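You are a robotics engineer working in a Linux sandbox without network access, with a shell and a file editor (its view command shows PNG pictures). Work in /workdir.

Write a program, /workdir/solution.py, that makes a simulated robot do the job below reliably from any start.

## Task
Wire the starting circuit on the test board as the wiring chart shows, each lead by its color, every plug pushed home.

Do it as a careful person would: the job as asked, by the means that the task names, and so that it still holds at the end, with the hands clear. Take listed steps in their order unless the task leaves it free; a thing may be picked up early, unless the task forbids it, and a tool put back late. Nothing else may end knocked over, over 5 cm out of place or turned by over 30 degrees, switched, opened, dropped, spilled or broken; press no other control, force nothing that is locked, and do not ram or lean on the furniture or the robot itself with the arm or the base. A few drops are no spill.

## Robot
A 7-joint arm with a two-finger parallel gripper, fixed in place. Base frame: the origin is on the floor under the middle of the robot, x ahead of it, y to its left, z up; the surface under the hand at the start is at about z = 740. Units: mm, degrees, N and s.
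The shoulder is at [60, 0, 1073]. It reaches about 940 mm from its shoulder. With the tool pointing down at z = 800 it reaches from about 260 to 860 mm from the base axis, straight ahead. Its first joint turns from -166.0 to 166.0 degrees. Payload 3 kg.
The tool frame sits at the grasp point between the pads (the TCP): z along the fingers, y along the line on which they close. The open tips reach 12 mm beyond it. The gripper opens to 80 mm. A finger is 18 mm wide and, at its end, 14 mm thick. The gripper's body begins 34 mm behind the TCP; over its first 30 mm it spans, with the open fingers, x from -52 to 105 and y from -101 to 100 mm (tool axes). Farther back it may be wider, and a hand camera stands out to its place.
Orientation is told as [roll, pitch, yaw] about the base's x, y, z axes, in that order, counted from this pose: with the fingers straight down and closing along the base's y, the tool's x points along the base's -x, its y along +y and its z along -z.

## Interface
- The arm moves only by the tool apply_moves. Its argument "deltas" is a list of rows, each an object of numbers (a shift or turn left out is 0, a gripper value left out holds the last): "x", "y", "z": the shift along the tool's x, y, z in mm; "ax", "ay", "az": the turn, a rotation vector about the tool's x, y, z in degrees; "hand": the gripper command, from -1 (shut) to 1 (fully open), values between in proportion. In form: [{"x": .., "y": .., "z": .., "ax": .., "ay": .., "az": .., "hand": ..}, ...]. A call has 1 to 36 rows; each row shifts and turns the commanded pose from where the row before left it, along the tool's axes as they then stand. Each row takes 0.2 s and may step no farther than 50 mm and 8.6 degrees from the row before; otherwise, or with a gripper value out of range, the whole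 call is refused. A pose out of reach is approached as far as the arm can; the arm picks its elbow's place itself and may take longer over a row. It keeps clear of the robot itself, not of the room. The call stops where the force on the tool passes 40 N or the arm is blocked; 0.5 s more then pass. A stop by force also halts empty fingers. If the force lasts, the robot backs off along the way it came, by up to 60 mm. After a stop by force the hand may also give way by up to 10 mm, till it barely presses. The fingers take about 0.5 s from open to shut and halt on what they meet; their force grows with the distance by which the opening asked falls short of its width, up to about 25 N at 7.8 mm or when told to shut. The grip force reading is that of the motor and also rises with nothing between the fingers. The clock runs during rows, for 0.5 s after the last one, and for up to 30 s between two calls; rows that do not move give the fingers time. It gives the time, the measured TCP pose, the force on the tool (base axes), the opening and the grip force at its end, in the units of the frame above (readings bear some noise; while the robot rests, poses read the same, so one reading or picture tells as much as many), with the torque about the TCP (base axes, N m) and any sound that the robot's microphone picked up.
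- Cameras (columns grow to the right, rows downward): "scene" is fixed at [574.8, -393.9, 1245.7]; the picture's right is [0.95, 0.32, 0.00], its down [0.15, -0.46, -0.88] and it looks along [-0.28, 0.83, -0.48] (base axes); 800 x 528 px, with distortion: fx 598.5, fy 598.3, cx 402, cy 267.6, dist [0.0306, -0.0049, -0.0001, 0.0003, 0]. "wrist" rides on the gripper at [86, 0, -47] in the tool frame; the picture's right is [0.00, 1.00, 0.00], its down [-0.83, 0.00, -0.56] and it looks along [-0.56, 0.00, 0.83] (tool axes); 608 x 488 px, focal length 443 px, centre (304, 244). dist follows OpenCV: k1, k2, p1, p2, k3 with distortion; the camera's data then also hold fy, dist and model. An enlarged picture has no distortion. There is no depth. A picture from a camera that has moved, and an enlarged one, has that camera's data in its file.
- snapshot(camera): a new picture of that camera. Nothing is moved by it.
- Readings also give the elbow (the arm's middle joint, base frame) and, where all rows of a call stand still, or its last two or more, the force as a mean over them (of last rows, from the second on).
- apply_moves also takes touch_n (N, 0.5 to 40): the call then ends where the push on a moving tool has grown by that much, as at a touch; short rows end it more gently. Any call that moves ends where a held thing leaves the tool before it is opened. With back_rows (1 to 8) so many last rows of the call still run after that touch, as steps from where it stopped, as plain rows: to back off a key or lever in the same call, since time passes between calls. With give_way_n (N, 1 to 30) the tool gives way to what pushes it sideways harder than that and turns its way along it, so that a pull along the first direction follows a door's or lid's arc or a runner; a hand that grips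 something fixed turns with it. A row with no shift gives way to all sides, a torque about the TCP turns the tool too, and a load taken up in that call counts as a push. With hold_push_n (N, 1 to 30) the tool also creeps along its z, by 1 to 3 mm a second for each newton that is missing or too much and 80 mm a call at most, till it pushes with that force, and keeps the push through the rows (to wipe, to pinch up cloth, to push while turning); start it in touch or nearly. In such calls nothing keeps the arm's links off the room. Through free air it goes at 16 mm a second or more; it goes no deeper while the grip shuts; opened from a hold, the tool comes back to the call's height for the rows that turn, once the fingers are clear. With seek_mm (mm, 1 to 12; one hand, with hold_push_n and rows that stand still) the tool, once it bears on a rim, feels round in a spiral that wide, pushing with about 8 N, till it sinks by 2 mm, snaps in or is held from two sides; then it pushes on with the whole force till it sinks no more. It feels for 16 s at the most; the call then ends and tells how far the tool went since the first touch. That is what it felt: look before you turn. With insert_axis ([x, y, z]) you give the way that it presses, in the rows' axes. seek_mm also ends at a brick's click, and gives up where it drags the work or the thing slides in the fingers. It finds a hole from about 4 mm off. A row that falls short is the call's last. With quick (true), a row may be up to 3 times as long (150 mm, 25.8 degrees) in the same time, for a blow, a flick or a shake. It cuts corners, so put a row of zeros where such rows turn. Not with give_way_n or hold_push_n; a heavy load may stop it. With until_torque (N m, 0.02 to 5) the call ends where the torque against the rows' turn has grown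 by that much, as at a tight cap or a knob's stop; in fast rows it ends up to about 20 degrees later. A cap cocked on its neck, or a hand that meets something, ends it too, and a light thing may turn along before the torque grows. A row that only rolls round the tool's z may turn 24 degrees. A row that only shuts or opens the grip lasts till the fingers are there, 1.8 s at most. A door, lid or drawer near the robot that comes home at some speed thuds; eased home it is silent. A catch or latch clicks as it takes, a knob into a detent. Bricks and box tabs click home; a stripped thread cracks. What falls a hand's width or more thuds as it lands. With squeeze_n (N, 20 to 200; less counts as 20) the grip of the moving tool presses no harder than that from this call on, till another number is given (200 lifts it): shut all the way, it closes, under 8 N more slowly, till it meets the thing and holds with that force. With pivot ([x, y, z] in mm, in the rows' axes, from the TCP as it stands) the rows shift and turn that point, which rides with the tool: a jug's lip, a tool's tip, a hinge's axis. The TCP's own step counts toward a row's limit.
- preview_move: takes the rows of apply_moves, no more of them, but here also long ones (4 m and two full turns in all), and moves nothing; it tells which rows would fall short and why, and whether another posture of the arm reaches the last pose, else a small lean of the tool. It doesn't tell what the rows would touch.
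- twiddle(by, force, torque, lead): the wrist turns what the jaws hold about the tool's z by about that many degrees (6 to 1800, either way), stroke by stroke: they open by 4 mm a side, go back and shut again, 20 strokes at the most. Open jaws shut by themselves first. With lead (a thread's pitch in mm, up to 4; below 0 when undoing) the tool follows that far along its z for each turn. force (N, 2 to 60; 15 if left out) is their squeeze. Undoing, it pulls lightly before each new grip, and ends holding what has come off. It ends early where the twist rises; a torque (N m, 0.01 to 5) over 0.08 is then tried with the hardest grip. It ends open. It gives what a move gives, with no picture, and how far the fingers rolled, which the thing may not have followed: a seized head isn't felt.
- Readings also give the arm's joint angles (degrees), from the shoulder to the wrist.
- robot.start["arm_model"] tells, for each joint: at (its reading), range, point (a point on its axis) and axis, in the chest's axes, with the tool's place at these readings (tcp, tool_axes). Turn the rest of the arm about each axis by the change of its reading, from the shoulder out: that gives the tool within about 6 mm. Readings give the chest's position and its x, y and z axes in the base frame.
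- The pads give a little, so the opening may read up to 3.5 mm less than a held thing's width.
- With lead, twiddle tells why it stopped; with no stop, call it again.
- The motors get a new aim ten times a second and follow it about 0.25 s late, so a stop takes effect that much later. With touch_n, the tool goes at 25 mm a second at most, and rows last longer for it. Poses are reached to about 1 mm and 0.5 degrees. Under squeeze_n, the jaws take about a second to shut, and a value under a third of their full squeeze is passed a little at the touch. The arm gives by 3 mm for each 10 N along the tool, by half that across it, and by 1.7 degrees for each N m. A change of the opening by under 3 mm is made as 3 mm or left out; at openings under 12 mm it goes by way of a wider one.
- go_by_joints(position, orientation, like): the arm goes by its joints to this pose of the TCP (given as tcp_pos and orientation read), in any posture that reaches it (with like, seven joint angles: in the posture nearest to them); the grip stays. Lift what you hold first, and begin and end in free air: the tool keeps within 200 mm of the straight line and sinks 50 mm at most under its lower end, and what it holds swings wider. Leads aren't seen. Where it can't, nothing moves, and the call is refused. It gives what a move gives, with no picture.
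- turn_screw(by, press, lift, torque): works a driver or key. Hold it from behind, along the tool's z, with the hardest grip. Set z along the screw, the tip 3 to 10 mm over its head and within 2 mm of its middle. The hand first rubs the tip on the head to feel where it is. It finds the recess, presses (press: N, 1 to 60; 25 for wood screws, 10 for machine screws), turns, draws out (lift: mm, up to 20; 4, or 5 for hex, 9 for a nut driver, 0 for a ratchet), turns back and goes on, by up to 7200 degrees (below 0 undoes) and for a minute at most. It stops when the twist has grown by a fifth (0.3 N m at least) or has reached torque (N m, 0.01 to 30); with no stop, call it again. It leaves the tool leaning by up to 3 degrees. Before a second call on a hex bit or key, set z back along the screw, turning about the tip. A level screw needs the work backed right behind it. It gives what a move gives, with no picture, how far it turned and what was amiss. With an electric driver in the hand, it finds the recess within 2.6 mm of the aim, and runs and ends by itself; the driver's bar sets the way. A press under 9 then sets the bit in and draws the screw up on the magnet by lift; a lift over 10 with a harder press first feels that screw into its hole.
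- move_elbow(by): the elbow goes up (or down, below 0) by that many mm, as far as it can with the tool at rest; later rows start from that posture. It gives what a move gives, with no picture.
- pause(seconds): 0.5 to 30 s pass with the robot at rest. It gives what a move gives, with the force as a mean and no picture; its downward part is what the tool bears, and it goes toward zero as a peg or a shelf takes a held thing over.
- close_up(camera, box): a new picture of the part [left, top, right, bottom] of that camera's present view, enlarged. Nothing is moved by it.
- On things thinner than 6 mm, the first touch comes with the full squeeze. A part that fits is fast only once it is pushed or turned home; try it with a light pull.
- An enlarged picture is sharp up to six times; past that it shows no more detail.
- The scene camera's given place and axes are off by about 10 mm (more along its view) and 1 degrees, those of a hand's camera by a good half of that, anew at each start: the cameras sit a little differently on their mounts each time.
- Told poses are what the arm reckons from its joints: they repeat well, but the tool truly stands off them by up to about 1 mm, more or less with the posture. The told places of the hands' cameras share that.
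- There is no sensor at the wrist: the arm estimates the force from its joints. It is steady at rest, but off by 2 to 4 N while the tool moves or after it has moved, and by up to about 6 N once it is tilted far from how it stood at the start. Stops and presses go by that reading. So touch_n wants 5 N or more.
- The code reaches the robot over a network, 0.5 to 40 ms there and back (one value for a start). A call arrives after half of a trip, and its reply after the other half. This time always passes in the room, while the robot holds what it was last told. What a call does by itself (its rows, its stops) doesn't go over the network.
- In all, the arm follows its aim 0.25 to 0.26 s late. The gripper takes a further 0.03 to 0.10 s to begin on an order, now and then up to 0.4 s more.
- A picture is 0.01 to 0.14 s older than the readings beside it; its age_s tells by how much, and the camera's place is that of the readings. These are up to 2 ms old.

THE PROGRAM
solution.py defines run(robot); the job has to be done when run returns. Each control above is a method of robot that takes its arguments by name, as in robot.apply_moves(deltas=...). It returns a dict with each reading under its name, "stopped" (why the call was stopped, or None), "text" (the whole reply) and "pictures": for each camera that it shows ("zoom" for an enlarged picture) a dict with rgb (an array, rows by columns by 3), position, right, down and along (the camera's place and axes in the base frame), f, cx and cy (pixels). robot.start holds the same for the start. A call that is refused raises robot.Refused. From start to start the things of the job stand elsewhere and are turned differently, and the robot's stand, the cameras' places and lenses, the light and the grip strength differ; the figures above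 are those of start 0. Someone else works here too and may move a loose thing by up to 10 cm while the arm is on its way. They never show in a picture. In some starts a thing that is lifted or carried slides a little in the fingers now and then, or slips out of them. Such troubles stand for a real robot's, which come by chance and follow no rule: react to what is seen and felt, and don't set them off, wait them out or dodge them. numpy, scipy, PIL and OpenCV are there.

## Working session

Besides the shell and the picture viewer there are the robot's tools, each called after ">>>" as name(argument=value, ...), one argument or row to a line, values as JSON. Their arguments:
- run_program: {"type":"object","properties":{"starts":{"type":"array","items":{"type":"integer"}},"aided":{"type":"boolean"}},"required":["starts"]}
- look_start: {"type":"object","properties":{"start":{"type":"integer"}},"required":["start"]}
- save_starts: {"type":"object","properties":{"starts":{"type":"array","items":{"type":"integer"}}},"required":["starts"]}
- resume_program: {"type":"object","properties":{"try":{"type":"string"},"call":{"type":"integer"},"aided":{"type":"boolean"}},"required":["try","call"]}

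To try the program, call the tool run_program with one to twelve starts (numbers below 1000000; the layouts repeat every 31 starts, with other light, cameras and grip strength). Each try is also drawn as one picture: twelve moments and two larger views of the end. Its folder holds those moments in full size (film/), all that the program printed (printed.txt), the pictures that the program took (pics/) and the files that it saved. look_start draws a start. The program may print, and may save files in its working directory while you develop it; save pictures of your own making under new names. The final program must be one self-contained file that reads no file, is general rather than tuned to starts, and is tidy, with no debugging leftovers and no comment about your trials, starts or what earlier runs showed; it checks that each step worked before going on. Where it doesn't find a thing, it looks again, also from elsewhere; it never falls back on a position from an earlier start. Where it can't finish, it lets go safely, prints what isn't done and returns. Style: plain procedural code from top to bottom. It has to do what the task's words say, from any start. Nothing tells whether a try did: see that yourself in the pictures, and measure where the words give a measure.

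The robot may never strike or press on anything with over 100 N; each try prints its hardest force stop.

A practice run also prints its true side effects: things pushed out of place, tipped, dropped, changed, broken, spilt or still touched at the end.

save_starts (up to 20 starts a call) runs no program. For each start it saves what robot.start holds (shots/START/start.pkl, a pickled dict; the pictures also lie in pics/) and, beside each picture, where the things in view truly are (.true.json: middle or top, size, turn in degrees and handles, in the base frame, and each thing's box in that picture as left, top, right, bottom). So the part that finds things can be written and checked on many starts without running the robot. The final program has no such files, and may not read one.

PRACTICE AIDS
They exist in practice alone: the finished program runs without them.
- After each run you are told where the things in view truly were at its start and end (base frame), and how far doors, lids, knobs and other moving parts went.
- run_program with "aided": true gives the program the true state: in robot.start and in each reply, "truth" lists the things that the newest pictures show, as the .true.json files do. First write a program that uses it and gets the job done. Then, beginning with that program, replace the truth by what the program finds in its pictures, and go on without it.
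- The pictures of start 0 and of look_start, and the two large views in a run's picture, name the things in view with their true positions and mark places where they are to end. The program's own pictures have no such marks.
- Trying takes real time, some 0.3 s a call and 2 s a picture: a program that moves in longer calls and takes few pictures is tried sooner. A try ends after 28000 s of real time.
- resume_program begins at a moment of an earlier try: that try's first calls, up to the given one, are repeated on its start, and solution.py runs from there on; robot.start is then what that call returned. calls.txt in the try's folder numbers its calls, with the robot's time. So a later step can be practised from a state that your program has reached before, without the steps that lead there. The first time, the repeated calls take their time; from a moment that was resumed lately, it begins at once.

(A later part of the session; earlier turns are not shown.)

>>> run_program(
  starts=[150,151,152,153,154,155,156,157,158,159,160,161],
)

```text
start 150: the program ran to its end; ended at 1056 s after 723 calls; force stops 0; side effects: none; picture: runs/088_start150/film.png
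truly, at the start (base frame, mm): red jumper lead middle [166.0, 466.0, 743.0]; red bullet plug middle [70.0, 382.0, 746.0], turned -39.0 degrees; red bullet plug middle [105.0, 355.0, 746.0], turned -39.0 degrees; white jumper lead middle [563.0, 84.0, 743.0]; white bullet plug middle [475.0, -9.0, 746.0], turned -33.0 degrees; white bullet plug middle [512.0, -33.0, 746.0], turned -34.0 degrees; yellow jumper lead middle [227.0, 419.0, 748.0]; yellow bullet plug middle [156.0, 314.0, 746.0], turned -21.0 degrees; yellow bullet plug middle [197.0, 299.0, 746.0], turned -21.0 degrees; green jumper lead middle [26.0, 654.0, 743.0]; green bullet plug middle [-12.0, 532.0, 746.0], turned -7.0 degrees; green bullet plug middle [32.0, 527.0, 746.0], turned -7.0 degrees; black jumper lead middle [578.0, 149.0, 744.0]; black bullet plug middle [459.0, 102.0, 746.0], turned -59.0 degrees; black bullet plug middle [482.0, 65.0, 746.0], turned -59.0 degrees
truly, at the end (base frame, mm): red jumper lead middle [329.0, 331.0, 840.0]; red bullet plug middle [354.0, 433.0, 813.0], turned -21.0 degrees; red bullet plug middle [278.0, 381.0, 791.0], turned 154.0 degrees; white jumper lead middle [407.0, 321.0, 811.0]; white bullet plug middle [308.0, 351.0, 791.0], turned -1.0 degrees; white bullet plug middle [436.0, 223.0, 791.0], turned -25.0 degrees; yellow jumper lead middle [389.0, 255.0, 826.0]; yellow bullet plug middle [466.0, 193.0, 791.0], turned 69.0 degrees; yellow bullet plug middle [357.0, 302.0, 791.0], turned -50.0 degrees; green jumper lead middle [403.0, 265.0, 802.0]; green bullet plug middle [387.0, 272.0, 791.0], turned -35.0 degrees; green bullet plug middle [474.0, 313.0, 797.0], turned 76.0 degrees; black jumper lead middle [400.0, 318.0, 849.0]; black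 bullet plug middle [383.0, 403.0, 813.0], turned -5.0 degrees; black bullet plug middle [503.0, 283.0, 797.0], turned 69.0 degrees; wiring chart middle [625.0, 432.0, 873.0], turned -52.0 degrees
All five leads are wired and every plug is home.

start 151: the program ran to its end; ended at 1147 s after 763 calls; force stops 0; side effects: none; picture: runs/088_start151/film.png
truly, at the start (base frame, mm): red jumper lead middle [185.0, 621.0, 743.0]; red bullet plug middle [74.0, 558.0, 746.0], turned -51.0 degrees; red bullet plug middle [100.0, 525.0, 746.0], turned -50.0 degrees; white jumper lead middle [556.0, 190.0, 743.0]; white bullet plug middle [509.0, 71.0, 746.0], turned -11.0 degrees; white bullet plug middle [552.0, 62.0, 746.0], turned -11.0 degrees; yellow jumper lead middle [220.0, 568.0, 744.0]; yellow bullet plug middle [130.0, 479.0, 746.0], turned -36.0 degrees; yellow bullet plug middle [159.0, 456.0, 746.0], turned -37.0 degrees; green jumper lead middle [150.0, 658.0, 744.0]; green bullet plug middle [21.0, 653.0, 746.0], turned -79.0 degrees; green bullet plug middle [33.0, 612.0, 746.0], turned -75.0 degrees; black jumper lead middle [521.0, 199.0, 745.0]; black bullet plug middle [393.0, 184.0, 746.0], turned -70.0 degrees; black bullet plug middle [408.0, 142.0, 746.0], turned -70.0 degrees; wiring chart middle [508.0, 618.0, 873.0], turned -50.0 degrees
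truly, at the end (base frame, mm): red jumper lead middle [313.0, 420.0, 835.0]; red bullet plug middle [278.0, 452.0, 791.0], turned 155.0 degrees; red bullet plug middle [354.0, 503.0, 813.0], turned 170.0 degrees; white jumper lead middle [343.0, 324.0, 801.0]; white bullet plug middle [436.0, 293.0, 791.0], turned -25.0 degrees; white bullet plug middle [308.0, 422.0, 791.0], turned -90.0 degrees; yellow jumper lead middle [378.0, 301.0, 808.0]; yellow bullet plug middle [466.0, 264.0, 791.0], turned 75.0 degrees; yellow bullet plug middle [357.0, 373.0, 791.0], turned -50.0 degrees; green jumper lead middle [421.0, 301.0, 813.0]; green bullet plug middle [474.0, 383.0, 797.0], turned -35.0 degrees; green bullet plug middle [387.0, 343.0, 791.0], turned 144.0 degrees; black jumper lead middle [403.0, 388.0, 902.0]; black bullet plug middle [503.0, 354.0, 797.0], turned -130.0 degrees; black bullet plug middle [383.0, 474.0, 813.0], turned 74.0 degrees; wiring chart middle [508.0, 618.0, 873.0], turned -50.0 degrees
All five leads are wired and every plug is home.

start 152: the program ran to its end; ended at 1222 s after 791 calls; force stops 0; side effects: none; picture: runs/088_start152/film.png
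truly, at the start (base frame, mm): red jumper lead middle [197.0, 497.0, 743.0]; red bullet plug middle [125.0, 395.0, 746.0], turned -31.0 degrees; red bullet plug middle [163.0, 373.0, 746.0], turned -31.0 degrees; white jumper lead middle [762.0, 227.0, 743.0]; white bullet plug middle [665.0, 145.0, 746.0], turned -40.0 degrees; white bullet plug middle [699.0, 117.0, 746.0], turned -40.0 degrees; yellow jumper lead middle [335.0, 564.0, 743.0]; yellow bullet plug middle [230.0, 492.0, 746.0], turned -45.0 degrees; yellow bullet plug middle [261.0, 460.0, 746.0], turned -45.0 degrees; green jumper lead middle [122.0, 707.0, 743.0]; green bullet plug middle [83.0, 585.0, 746.0], turned -8.0 degrees; green bullet plug middle [127.0, 579.0, 746.0], turned -8.0 degrees; black jumper lead middle [550.0, 159.0, 743.0]; black bullet plug middle [422.0, 172.0, 746.0], turned -73.0 degrees; black bullet plug middle [435.0, 130.0, 746.0], turned -73.0 degrees
truly, at the end (base frame, mm): red jumper lead middle [356.0, 380.0, 892.0]; red bullet plug middle [389.0, 468.0, 813.0], turned -55.0 degrees; red bullet plug middle [313.0, 417.0, 791.0], turned 155.0 degrees; white jumper lead middle [466.0, 369.0, 817.0]; white bullet plug middle [343.0, 387.0, 791.0], turned 0.0 degrees; white bullet plug middle [472.0, 258.0, 791.0], turned -24.0 degrees; yellow jumper lead middle [405.0, 239.0, 846.0]; yellow bullet plug middle [392.0, 337.0, 791.0], turned -50.0 degrees; yellow bullet plug middle [501.0, 228.0, 791.0], turned -104.0 degrees; green jumper lead middle [404.0, 336.0, 809.0]; green bullet plug middle [509.0, 348.0, 797.0], turned 125.0 degrees; green bullet plug middle [422.0, 308.0, 791.0], turned -36.0 degrees; black jumper lead middle [442.0, 338.0, 852.0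]; black bullet plug middle [418.0, 438.0, 813.0], turned 135.0 degrees; black bullet plug middle [539.0, 318.0, 797.0], turned 125.0 degrees; wiring chart middle [570.0, 627.0, 873.0], turned -35.0 degrees
All five leads are wired and every plug is home.

start 153: the program ran to its end; ended at 1218 s after 810 calls; force stops 0; side effects: none; picture: runs/088_start153/film.png
truly, at the start (base frame, mm): red jumper lead middle [668.0, 305.0, 743.0]; red bullet plug middle [544.0, 276.0, 746.0], turned -67.0 degrees; red bullet plug middle [561.0, 235.0, 746.0], turned -67.0 degrees; white jumper lead middle [652.0, -409.0, 743.0]; white bullet plug middle [528.0, -382.0, 746.0], turned -92.0 degrees; white bullet plug middle [526.0, -426.0, 746.0], turned -92.0 degrees; yellow jumper lead middle [584.0, 132.0, 743.0]; yellow bullet plug middle [482.0, 147.0, 746.0], turned -120.0 degrees; yellow bullet plug middle [460.0, 109.0, 746.0], turned -120.0 degrees; green jumper lead middle [571.0, 270.0, 747.0]; green bullet plug middle [445.0, 276.0, 746.0], turned -83.0 degrees; green bullet plug middle [451.0, 232.0, 746.0], turned -83.0 degrees; black jumper lead middle [718.0, -338.0, 743.0]; black bullet plug middle [606.0, -277.0, 746.0], turned -108.0 degrees; black bullet plug middle [592.0, -319.0, 746.0], turned -108.0 degrees
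truly, at the end (base frame, mm): red jumper lead middle [564.0, 8.0, 870.0]; red bullet plug middle [656.0, 56.0, 813.0], turned -100.0 degrees; red bullet plug middle [566.0, 73.0, 791.0], turned 110.0 degrees; white jumper lead middle [530.0, -48.0, 803.0]; white bullet plug middle [566.0, 31.0, 791.0], turned -130.0 degrees; white bullet plug middle [566.0, -151.0, 791.0], turned 35.0 degrees; yellow jumper lead middle [506.0, -112.0, 828.0]; yellow bullet plug middle [566.0, -39.0, 791.0], turned 85.0 degrees; yellow bullet plug middle [566.0, -193.0, 790.0], turned 49.0 degrees; green jumper lead middle [573.0, -50.0, 810.0]; green bullet plug middle [656.0, -114.0, 797.0], turned 124.0 degrees; green bullet plug middle [566.0, -81.0, 791.0], turned -80.0 degrees; black jumper lead middle [609.0, -77.0, 866.0]; black bullet plug middle [656.0, -156.0, 797.0], turned -95.0 degrees; black bullet plug middle [656.0, 14.0, 813.0], turned -165.0 degrees; wiring chart middle [918.0, -40.0, 873.0], turned -83.0 degrees
All five leads are wired and every plug is home.

start 154: the program ran to its end; ended at 1103 s after 787 calls; force stops 1, the hardest at 40 N; side effects: none; picture: runs/088_start154/film.png
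truly, at the start (base frame, mm): red jumper lead middle [577.0, -217.0, 743.0]; red bullet plug middle [555.0, -94.0, 746.0], turned -164.0 degrees; red bullet plug middle [513.0, -105.0, 746.0], turned -164.0 degrees; white jumper lead middle [125.0, -621.0, 743.0]; white bullet plug middle [54.0, -515.0, 746.0], turned -136.0 degrees; white bullet plug middle [22.0, -545.0, 746.0], turned -136.0 degrees; yellow jumper lead middle [497.0, -160.0, 743.0]; yellow bullet plug middle [414.0, -62.0, 746.0], turned -130.0 degrees; yellow bullet plug middle [386.0, -96.0, 746.0], turned -130.0 degrees; green jumper lead middle [606.0, -6.0, 743.0]; green bullet plug middle [536.0, 100.0, 746.0], turned -137.0 degrees; green bullet plug middle [504.0, 70.0, 746.0], turned -137.0 degrees; black jumper lead middle [160.0, -473.0, 743.0]; black bullet plug middle [68.0, -382.0, 746.0], turned -121.0 degrees; black bullet plug middle [46.0, -420.0, 746.0], turned -121.0 degrees
truly, at the end (base frame, mm): red jumper lead middle [343.0, -250.0, 890.0]; red bullet plug middle [433.0, -283.0, 813.0], turned -145.0 degrees; red bullet plug middle [381.0, -207.0, 791.0], turned 65.0 degrees; white jumper lead middle [282.0, -285.0, 805.0]; white bullet plug middle [223.0, -366.0, 791.0], turned -114.0 degrees; white bullet plug middle [352.0, -237.0, 791.0], turned -180.0 degrees; yellow jumper lead middle [236.0, -358.0, 827.0]; yellow bullet plug middle [193.0, -395.0, 791.0], turned -104.0 degrees; yellow bullet plug middle [302.0, -286.0, 791.0], turned -139.0 degrees; green jumper lead middle [240.0, -343.0, 796.0]; green bullet plug middle [272.0, -316.0, 791.0], turned -34.0 degrees; green bullet plug middle [312.0, -403.0, 797.0], turned 60.0 degrees; black jumper lead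 middle [298.0, -335.0, 832.0]; black bullet plug middle [403.0, -313.0, 813.0], turned -29.0 degrees; black bullet plug middle [283.0, -433.0, 797.0], turned 35.0 degrees; wiring chart middle [534.0, -523.0, 873.0], turned -128.0 degrees
All five leads are wired and every plug is home.

start 155: the program ran to its end; ended at 952 s after 635 calls; force stops 0; side effects: none; picture: runs/088_start155/film.png
truly, at the start (base frame, mm): red jumper lead middle [216.0, 677.0, 743.0]; red bullet plug middle [90.0, 661.0, 746.0], turned -73.0 degrees; red bullet plug middle [103.0, 619.0, 746.0], turned -73.0 degrees; white jumper lead middle [599.0, 184.0, 743.0]; white bullet plug middle [499.0, 105.0, 746.0], turned -42.0 degrees; white bullet plug middle [532.0, 76.0, 746.0], turned -42.0 degrees; yellow jumper lead middle [178.0, 534.0, 743.0]; yellow bullet plug middle [61.0, 489.0, 746.0], turned -63.0 degrees; yellow bullet plug middle [81.0, 450.0, 746.0], turned -63.0 degrees; green jumper lead middle [90.0, 575.0, 743.0]; green bullet plug middle [-38.0, 577.0, 746.0], turned -81.0 degrees; green bullet plug middle [-31.0, 534.0, 746.0], turned -81.0 degrees; black jumper lead middle [534.0, 309.0, 743.0]; black bullet plug middle [447.0, 214.0, 746.0], turned -28.0 degrees; black bullet plug middle [486.0, 193.0, 746.0], turned -28.0 degrees; wiring chart middle [547.0, 558.0, 873.0], turned -43.0 degrees
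truly, at the end (base frame, mm): red jumper lead middle [246.0, 407.0, 877.0]; red bullet plug middle [283.0, 504.0, 813.0], turned -72.0 degrees; red bullet plug middle [207.0, 452.0, 791.0], turned 155.0 degrees; white jumper lead middle [263.0, 325.0, 807.0]; white bullet plug middle [366.0, 293.0, 791.0], turned -20.0 degrees; white bullet plug middle [237.0, 422.0, 791.0], turned 179.0 degrees; yellow jumper lead middle [358.0, 306.0, 831.0]; yellow bullet plug middle [395.0, 264.0, 791.0], turned -14.0 degrees; yellow bullet plug middle [286.0, 373.0, 791.0], turned -49.0 degrees; green jumper lead middle [353.0, 294.0, 820.0]; green bullet plug middle [403.0, 383.0, 797.0], turned 15.0 degrees; green bullet plug middle [316.0, 343.0, 791.0], turned 145.0 degrees; black jumper lead middle [330.0, 379.0, 849.0]; black bullet plug middle [313.0, 474.0, 813.0], turned 20.0 degrees; black bullet plug middle [433.0, 354.0, 797.0], turned 109.0 degrees; wiring chart middle [547.0, 558.0, 873.0], turned -43.0 degrees
All five leads are wired and every plug is home.

start 156: the program ran to its end; ended at 1022 s after 666 calls; force stops 0; side effects: none; picture: runs/088_start156/film.png
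truly, at the start (base frame, mm): red jumper lead middle [425.0, -129.0, 743.0]; red bullet plug middle [351.0, -25.0, 746.0], turned -135.0 degrees; red bullet plug middle [320.0, -56.0, 746.0], turned -135.0 degrees; white jumper lead middle [159.0, -682.0, 743.0]; white bullet plug middle [110.0, -564.0, 746.0], turned -147.0 degrees; white bullet plug middle [73.0, -588.0, 746.0], turned -147.0 degrees; yellow jumper lead middle [389.0, -221.0, 787.0]; yellow bullet plug middle [332.0, -123.0, 746.0], turned -139.0 degrees; yellow bullet plug middle [299.0, -152.0, 746.0], turned -139.0 degrees; green jumper lead middle [789.0, -41.0, 743.0]; green bullet plug middle [667.0, -4.0, 746.0], turned -97.0 degrees; green bullet plug middle [662.0, -48.0, 746.0], turned -97.0 degrees; black jumper lead middle [82.0, -471.0, 743.0]; black bullet plug middle [68.0, -344.0, 746.0], turned -164.0 degrees; black bullet plug middle [26.0, -357.0, 746.0], turned -164.0 degrees
truly, at the end (base frame, mm): red jumper lead middle [336.0, -252.0, 876.0]; red bullet plug middle [433.0, -283.0, 813.0], turned -135.0 degrees; red bullet plug middle [381.0, -207.0, 791.0], turned 65.0 degrees; white jumper lead middle [312.0, -328.0, 810.0]; white bullet plug middle [351.0, -237.0, 791.0], turned -110.0 degrees; white bullet plug middle [223.0, -366.0, 791.0], turned 164.0 degrees; yellow jumper lead middle [216.0, -282.0, 874.0]; yellow bullet plug middle [302.0, -286.0, 791.0], turned -140.0 degrees; yellow bullet plug middle [193.0, -395.0, 791.0], turned 155.0 degrees; green jumper lead middle [260.0, -308.0, 808.0]; green bullet plug middle [272.0, -316.0, 791.0], turned -36.0 degrees; green bullet plug middle [313.0, -403.0, 797.0], turned -130.0 degrees; black jumper lead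 middle [299.0, -333.0, 855.0]; black bullet plug middle [403.0, -313.0, 813.0], turned -30.0 degrees; black bullet plug middle [283.0, -433.0, 797.0], turned 59.0 degrees; wiring chart middle [516.0, -563.0, 873.0], turned -151.0 degrees
All five leads are wired and every plug is home.

start 157: the program ran to its end; ended at 856 s after 576 calls; force stops 0; side effects: none; picture: runs/088_start157/film.png
truly, at the start (base frame, mm): red jumper lead middle [197.0, 455.0, 751.0]; red bullet plug middle [84.0, 403.0, 746.0], turned -57.0 degrees; red bullet plug middle [108.0, 366.0, 746.0], turned -57.0 degrees; white jumper lead middle [644.0, 136.0, 743.0]; white bullet plug middle [545.0, 55.0, 746.0], turned -41.0 degrees; white bullet plug middle [579.0, 26.0, 746.0], turned -41.0 degrees; yellow jumper lead middle [230.0, 599.0, 743.0]; yellow bullet plug middle [151.0, 498.0, 746.0], turned -28.0 degrees; yellow bullet plug middle [190.0, 477.0, 746.0], turned -28.0 degrees; green jumper lead middle [61.0, 634.0, 743.0]; green bullet plug middle [-31.0, 545.0, 746.0], turned -36.0 degrees; green bullet plug middle [4.0, 519.0, 746.0], turned -36.0 degrees; black jumper lead middle [653.0, 272.0, 743.0]; black bullet plug middle [553.0, 193.0, 746.0], turned -42.0 degrees; black bullet plug middle [586.0, 163.0, 746.0], turned -42.0 degrees
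truly, at the end (base frame, mm): red jumper lead middle [279.0, 371.0, 841.0]; red bullet plug middle [243.0, 416.0, 791.0], turned 155.0 degrees; red bullet plug middle [318.0, 468.0, 813.0], turned -140.0 degrees; white jumper lead middle [314.0, 311.0, 816.0]; white bullet plug middle [401.0, 258.0, 791.0], turned -24.0 degrees; white bullet plug middle [272.0, 387.0, 791.0], turned -90.0 degrees; yellow jumper lead middle [329.0, 251.0, 818.0]; yellow bullet plug middle [431.0, 228.0, 791.0], turned 95.0 degrees; yellow bullet plug middle [322.0, 337.0, 791.0], turned -140.0 degrees; green jumper lead middle [386.0, 264.0, 813.0]; green bullet plug middle [438.0, 348.0, 796.0], turned -10.0 degrees; green bullet plug middle [351.0, 308.0, 791.0], turned 145.0 degrees; black jumper lead middle [371.0, 341.0, 846.0]; black bullet plug middle [348.0, 438.0, 813.0], turned 60.0 degrees; black bullet plug middle [468.0, 318.0, 797.0], turned 80.0 degrees; wiring chart middle [552.0, 548.0, 873.0], turned -53.0 degrees
All five leads are wired and every plug is home.

start 158: the program ran to its end; ended at 1091 s after 708 calls; force stops 0; side effects: none; picture: runs/088_start158/film.png
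truly, at the start (base frame, mm): red jumper lead middle [127.0, 642.0, 743.0]; red bullet plug middle [22.0, 569.0, 746.0], turned -45.0 degrees; red bullet plug middle [53.0, 538.0, 746.0], turned -45.0 degrees; white jumper lead middle [549.0, 168.0, 743.0]; white bullet plug middle [430.0, 121.0, 746.0], turned -59.0 degrees; white bullet plug middle [453.0, 84.0, 746.0], turned -59.0 degrees; yellow jumper lead middle [231.0, 586.0, 743.0]; yellow bullet plug middle [113.0, 537.0, 746.0], turned -58.0 degrees; yellow bullet plug middle [136.0, 500.0, 746.0], turned -58.0 degrees; green jumper lead middle [201.0, 737.0, 743.0]; green bullet plug middle [79.0, 709.0, 746.0], turned -73.0 degrees; green bullet plug middle [92.0, 667.0, 746.0], turned -73.0 degrees; black jumper lead middle [443.0, 225.0, 743.0]; black bullet plug middle [340.0, 215.0, 746.0], turned -10.0 degrees; black bullet plug middle [384.0, 207.0, 746.0], turned -10.0 degrees; wiring chart middle [497.0, 669.0, 873.0], turned -46.0 degrees
truly, at the end (base frame, mm): red jumper lead middle [280.0, 443.0, 847.0]; red bullet plug middle [243.0, 487.0, 791.0], turned 155.0 degrees; red bullet plug middle [318.0, 539.0, 813.0], turned -164.0 degrees; white jumper lead middle [312.0, 366.0, 800.0]; white bullet plug middle [401.0, 329.0, 791.0], turned -25.0 degrees; white bullet plug middle [272.0, 457.0, 791.0], turned -90.0 degrees; yellow jumper lead middle [381.0, 382.0, 807.0]; yellow bullet plug middle [431.0, 299.0, 791.0], turned -15.0 degrees; yellow bullet plug middle [322.0, 408.0, 791.0], turned -50.0 degrees; green jumper lead middle [328.0, 424.0, 827.0]; green bullet plug middle [438.0, 419.0, 797.0], turned 133.0 degrees; green bullet plug middle [351.0, 378.0, 791.0], turned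 -35.0 degrees; black jumper lead middle [437.0, 439.0, 814.0]; black bullet plug middle [468.0, 389.0, 797.0], turned 105.0 degrees; black bullet plug middle [348.0, 509.0, 813.0], turned -75.0 degrees; wiring chart middle [497.0, 669.0, 873.0], turned -46.0 degrees
All five leads are wired and every plug is home.

start 159: the program ran to its end; ended at 1116 s after 730 calls; force stops 0; side effects: none; picture: runs/088_start159/film.png
truly, at the start (base frame, mm): red jumper lead middle [271.0, 618.0, 743.0]; red bullet plug middle [204.0, 509.0, 746.0], turned -21.0 degrees; red bullet plug middle [246.0, 494.0, 746.0], turned -24.0 degrees; white jumper lead middle [802.0, 85.0, 743.0]; white bullet plug middle [682.0, 41.0, 746.0], turned -60.0 degrees; white bullet plug middle [705.0, 3.0, 746.0], turned -60.0 degrees; yellow jumper lead middle [243.0, 491.0, 743.0]; yellow bullet plug middle [170.0, 387.0, 746.0], turned -25.0 degrees; yellow bullet plug middle [210.0, 368.0, 746.0], turned -25.0 degrees; green jumper lead middle [90.0, 573.0, 743.0]; green bullet plug middle [17.0, 469.0, 746.0], turned -25.0 degrees; green bullet plug middle [57.0, 450.0, 746.0], turned -25.0 degrees; black jumper lead middle [715.0, 205.0, 743.0]; black bullet plug middle [600.0, 150.0, 746.0], turned -54.0 degrees; black bullet plug middle [626.0, 114.0, 746.0], turned -54.0 degrees; wiring chart middle [620.0, 525.0, 873.0], turned -54.0 degrees
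truly, at the end (base frame, mm): red jumper lead middle [355.0, 299.0, 844.0]; red bullet plug middle [313.0, 346.0, 791.0], turned 155.0 degrees; red bullet plug middle [389.0, 397.0, 812.0], turned -135.0 degrees; white jumper lead middle [443.0, 284.0, 811.0]; white bullet plug middle [343.0, 316.0, 791.0], turned 0.0 degrees; white bullet plug middle [472.0, 187.0, 791.0], turned -25.0 degrees; yellow jumper lead middle [420.0, 256.0, 832.0]; yellow bullet plug middle [501.0, 158.0, 791.0], turned -24.0 degrees; yellow bullet plug middle [392.0, 267.0, 791.0], turned 130.0 degrees; green jumper lead middle [441.0, 222.0, 805.0]; green bullet plug middle [422.0, 237.0, 791.0], turned -35.0 degrees; green bullet plug middle [509.0, 277.0, 797.0], turned 100.0 degrees; black jumper lead middle [441.0, 264.0, 853.0]; black bullet plug middle [419.0, 368.0, 813.0], turned 60.0 degrees; black bullet plug middle [539.0, 248.0, 797.0], turned 145.0 degrees; wiring chart middle [620.0, 525.0, 873.0], turned -54.0 degrees
All five leads are wired and every plug is home.

start 160: the program ran to its end; ended at 950 s after 633 calls; force stops 0; side effects: none; picture: runs/088_start160/film.png
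truly, at the start (base frame, mm): red jumper lead middle [382.0, -163.0, 760.0]; red bullet plug middle [352.0, -43.0, 746.0], turned -153.0 degrees; red bullet plug middle [312.0, -63.0, 746.0], turned -153.0 degrees; white jumper lead middle [43.0, -593.0, 743.0]; white bullet plug middle [-10.0, -477.0, 746.0], turned -145.0 degrees; white bullet plug middle [-46.0, -502.0, 746.0], turned -145.0 degrees; yellow jumper lead middle [490.0, -199.0, 743.0]; yellow bullet plug middle [459.0, -78.0, 746.0], turned -160.0 degrees; yellow bullet plug middle [417.0, -93.0, 746.0], turned -160.0 degrees; green jumper lead middle [630.0, -176.0, 743.0]; green bullet plug middle [616.0, -49.0, 746.0], turned -164.0 degrees; green bullet plug middle [574.0, -61.0, 746.0], turned -164.0 degrees; black jumper lead middle [162.0, -473.0, 743.0]; black bullet plug middle [99.0, -362.0, 746.0], turned -140.0 degrees; black bullet plug middle [65.0, -390.0, 746.0], turned -140.0 degrees
truly, at the end (base frame, mm): red jumper lead middle [355.0, -226.0, 898.0]; red bullet plug middle [433.0, -283.0, 813.0], turned -50.0 degrees; red bullet plug middle [381.0, -207.0, 791.0], turned 65.0 degrees; white jumper lead middle [280.0, -283.0, 806.0]; white bullet plug middle [223.0, -366.0, 791.0], turned -115.0 degrees; white bullet plug middle [352.0, -237.0, 791.0], turned -180.0 degrees; yellow jumper lead middle [221.0, -300.0, 801.0]; yellow bullet plug middle [193.0, -395.0, 791.0], turned -105.0 degrees; yellow bullet plug middle [302.0, -286.0, 791.0], turned 130.0 degrees; green jumper lead middle [235.0, -345.0, 808.0]; green bullet plug middle [272.0, -316.0, 791.0], turned -35.0 degrees; green bullet plug middle [313.0, -403.0, 797.0], turned 70.0 degrees; black jumper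 lead middle [305.0, -333.0, 847.0]; black bullet plug middle [403.0, -313.0, 813.0], turned -30.0 degrees; black bullet plug middle [283.0, -433.0, 797.0], turned 10.0 degrees; wiring chart middle [558.0, -492.0, 873.0], turned -144.0 degrees
All five leads are wired and every plug is home.

start 161: the program ran to its end; ended at 979 s after 652 calls; force stops 0; side effects: none; picture: runs/088_start161/film.png
truly, at the start (base frame, mm): red jumper lead middle [462.0, 319.0, 749.0]; red bullet plug middle [363.0, 390.0, 746.0], turned -118.0 degrees; red bullet plug middle [342.0, 351.0, 746.0], turned -118.0 degrees; white jumper lead middle [472.0, -397.0, 743.0]; white bullet plug middle [371.0, -319.0, 746.0], turned -117.0 degrees; white bullet plug middle [351.0, -358.0, 746.0], turned -117.0 degrees; yellow jumper lead middle [537.0, 317.0, 743.0]; yellow bullet plug middle [409.0, 313.0, 746.0], turned -78.0 degrees; yellow bullet plug middle [418.0, 270.0, 746.0], turned -78.0 degrees; green jumper lead middle [549.0, 414.0, 743.0]; green bullet plug middle [422.0, 404.0, 746.0], turned -76.0 degrees; green bullet plug middle [432.0, 361.0, 746.0], turned -76.0 degrees; black jumper lead middle [403.0, -170.0, 743.0]; black bullet plug middle [303.0, -88.0, 746.0], turned -111.0 degrees; black bullet plug middle [287.0, -129.0, 746.0], turned -111.0 degrees
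truly, at the end (base frame, mm): red jumper lead middle [412.0, 149.0, 898.0]; red bullet plug middle [506.0, 156.0, 813.0], turned -105.0 degrees; red bullet plug middle [416.0, 173.0, 791.0], turned 110.0 degrees; white jumper lead middle [383.0, 43.0, 803.0]; white bullet plug middle [416.0, -51.0, 791.0], turned 35.0 degrees; white bullet plug middle [416.0, 131.0, 791.0], turned -46.0 degrees; yellow jumper lead middle [432.0, 1.0, 820.0]; yellow bullet plug middle [416.0, -93.0, 791.0], turned 45.0 degrees; yellow bullet plug middle [416.0, 61.0, 791.0], turned -95.0 degrees; green jumper lead middle [404.0, 10.0, 805.0]; green bullet plug middle [506.0, -14.0, 797.0], turned 120.0 degrees; green bullet plug middle [416.0, 19.0, 791.0], turned -170.0 degrees; black jumper lead middle [461.0, 23.0, 848.0]; black bullet plug middle [506.0, 114.0, 813.0], turned -75.0 degrees; black bullet plug middle [506.0, -56.0, 797.0], turned -35.0 degrees; wiring chart middle [730.0, 68.0, 873.0], turned -92.0 degrees
All five leads are wired and every plug is home.
```

View /workdir/runs/088_start161/film.png

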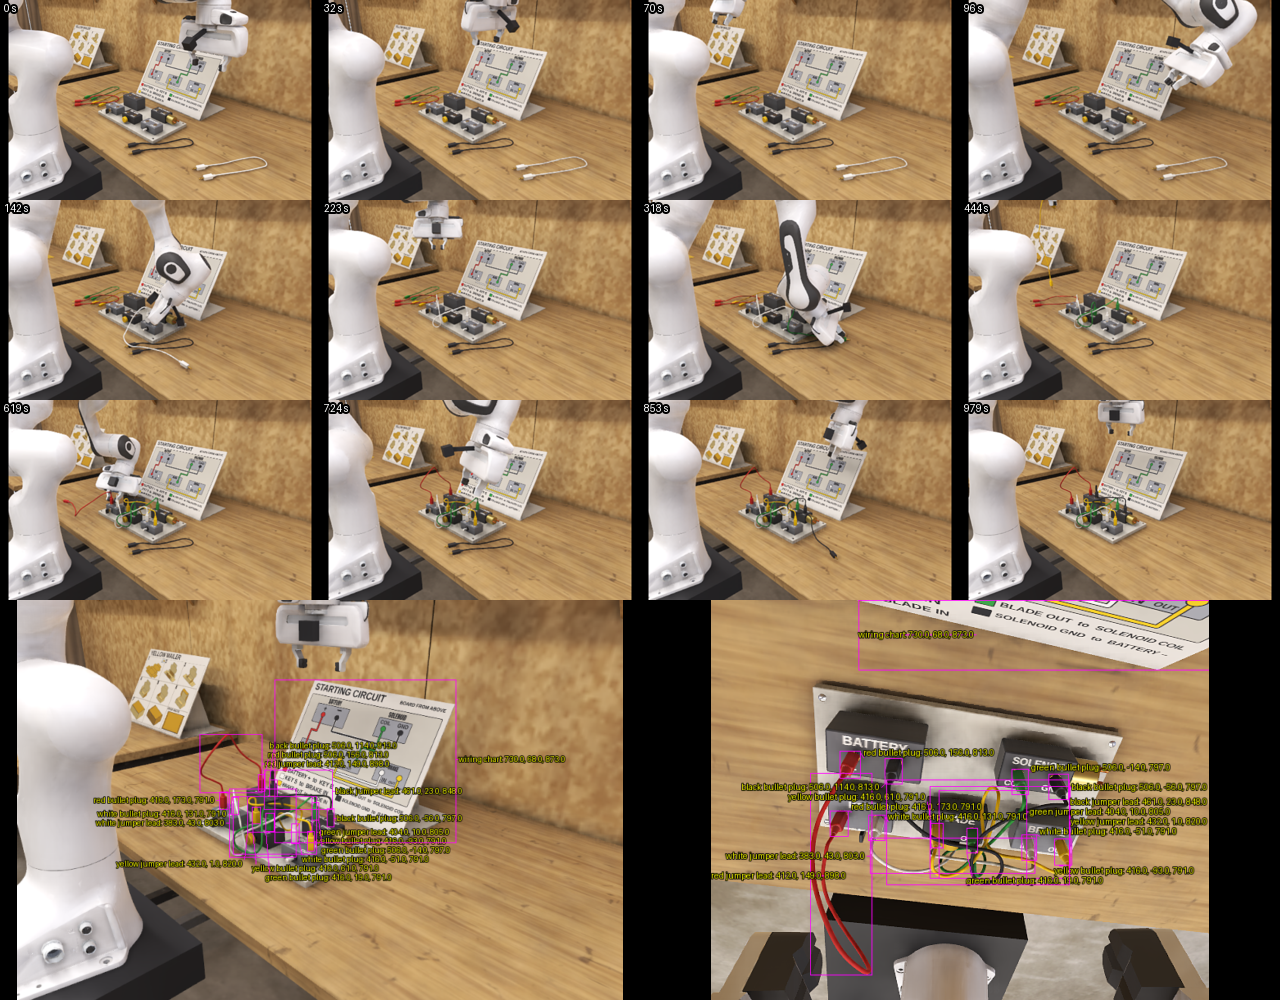

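```bash
cd /workdir && cmp solution.py tmp/solution_088.py
```

```text
(no output)
```

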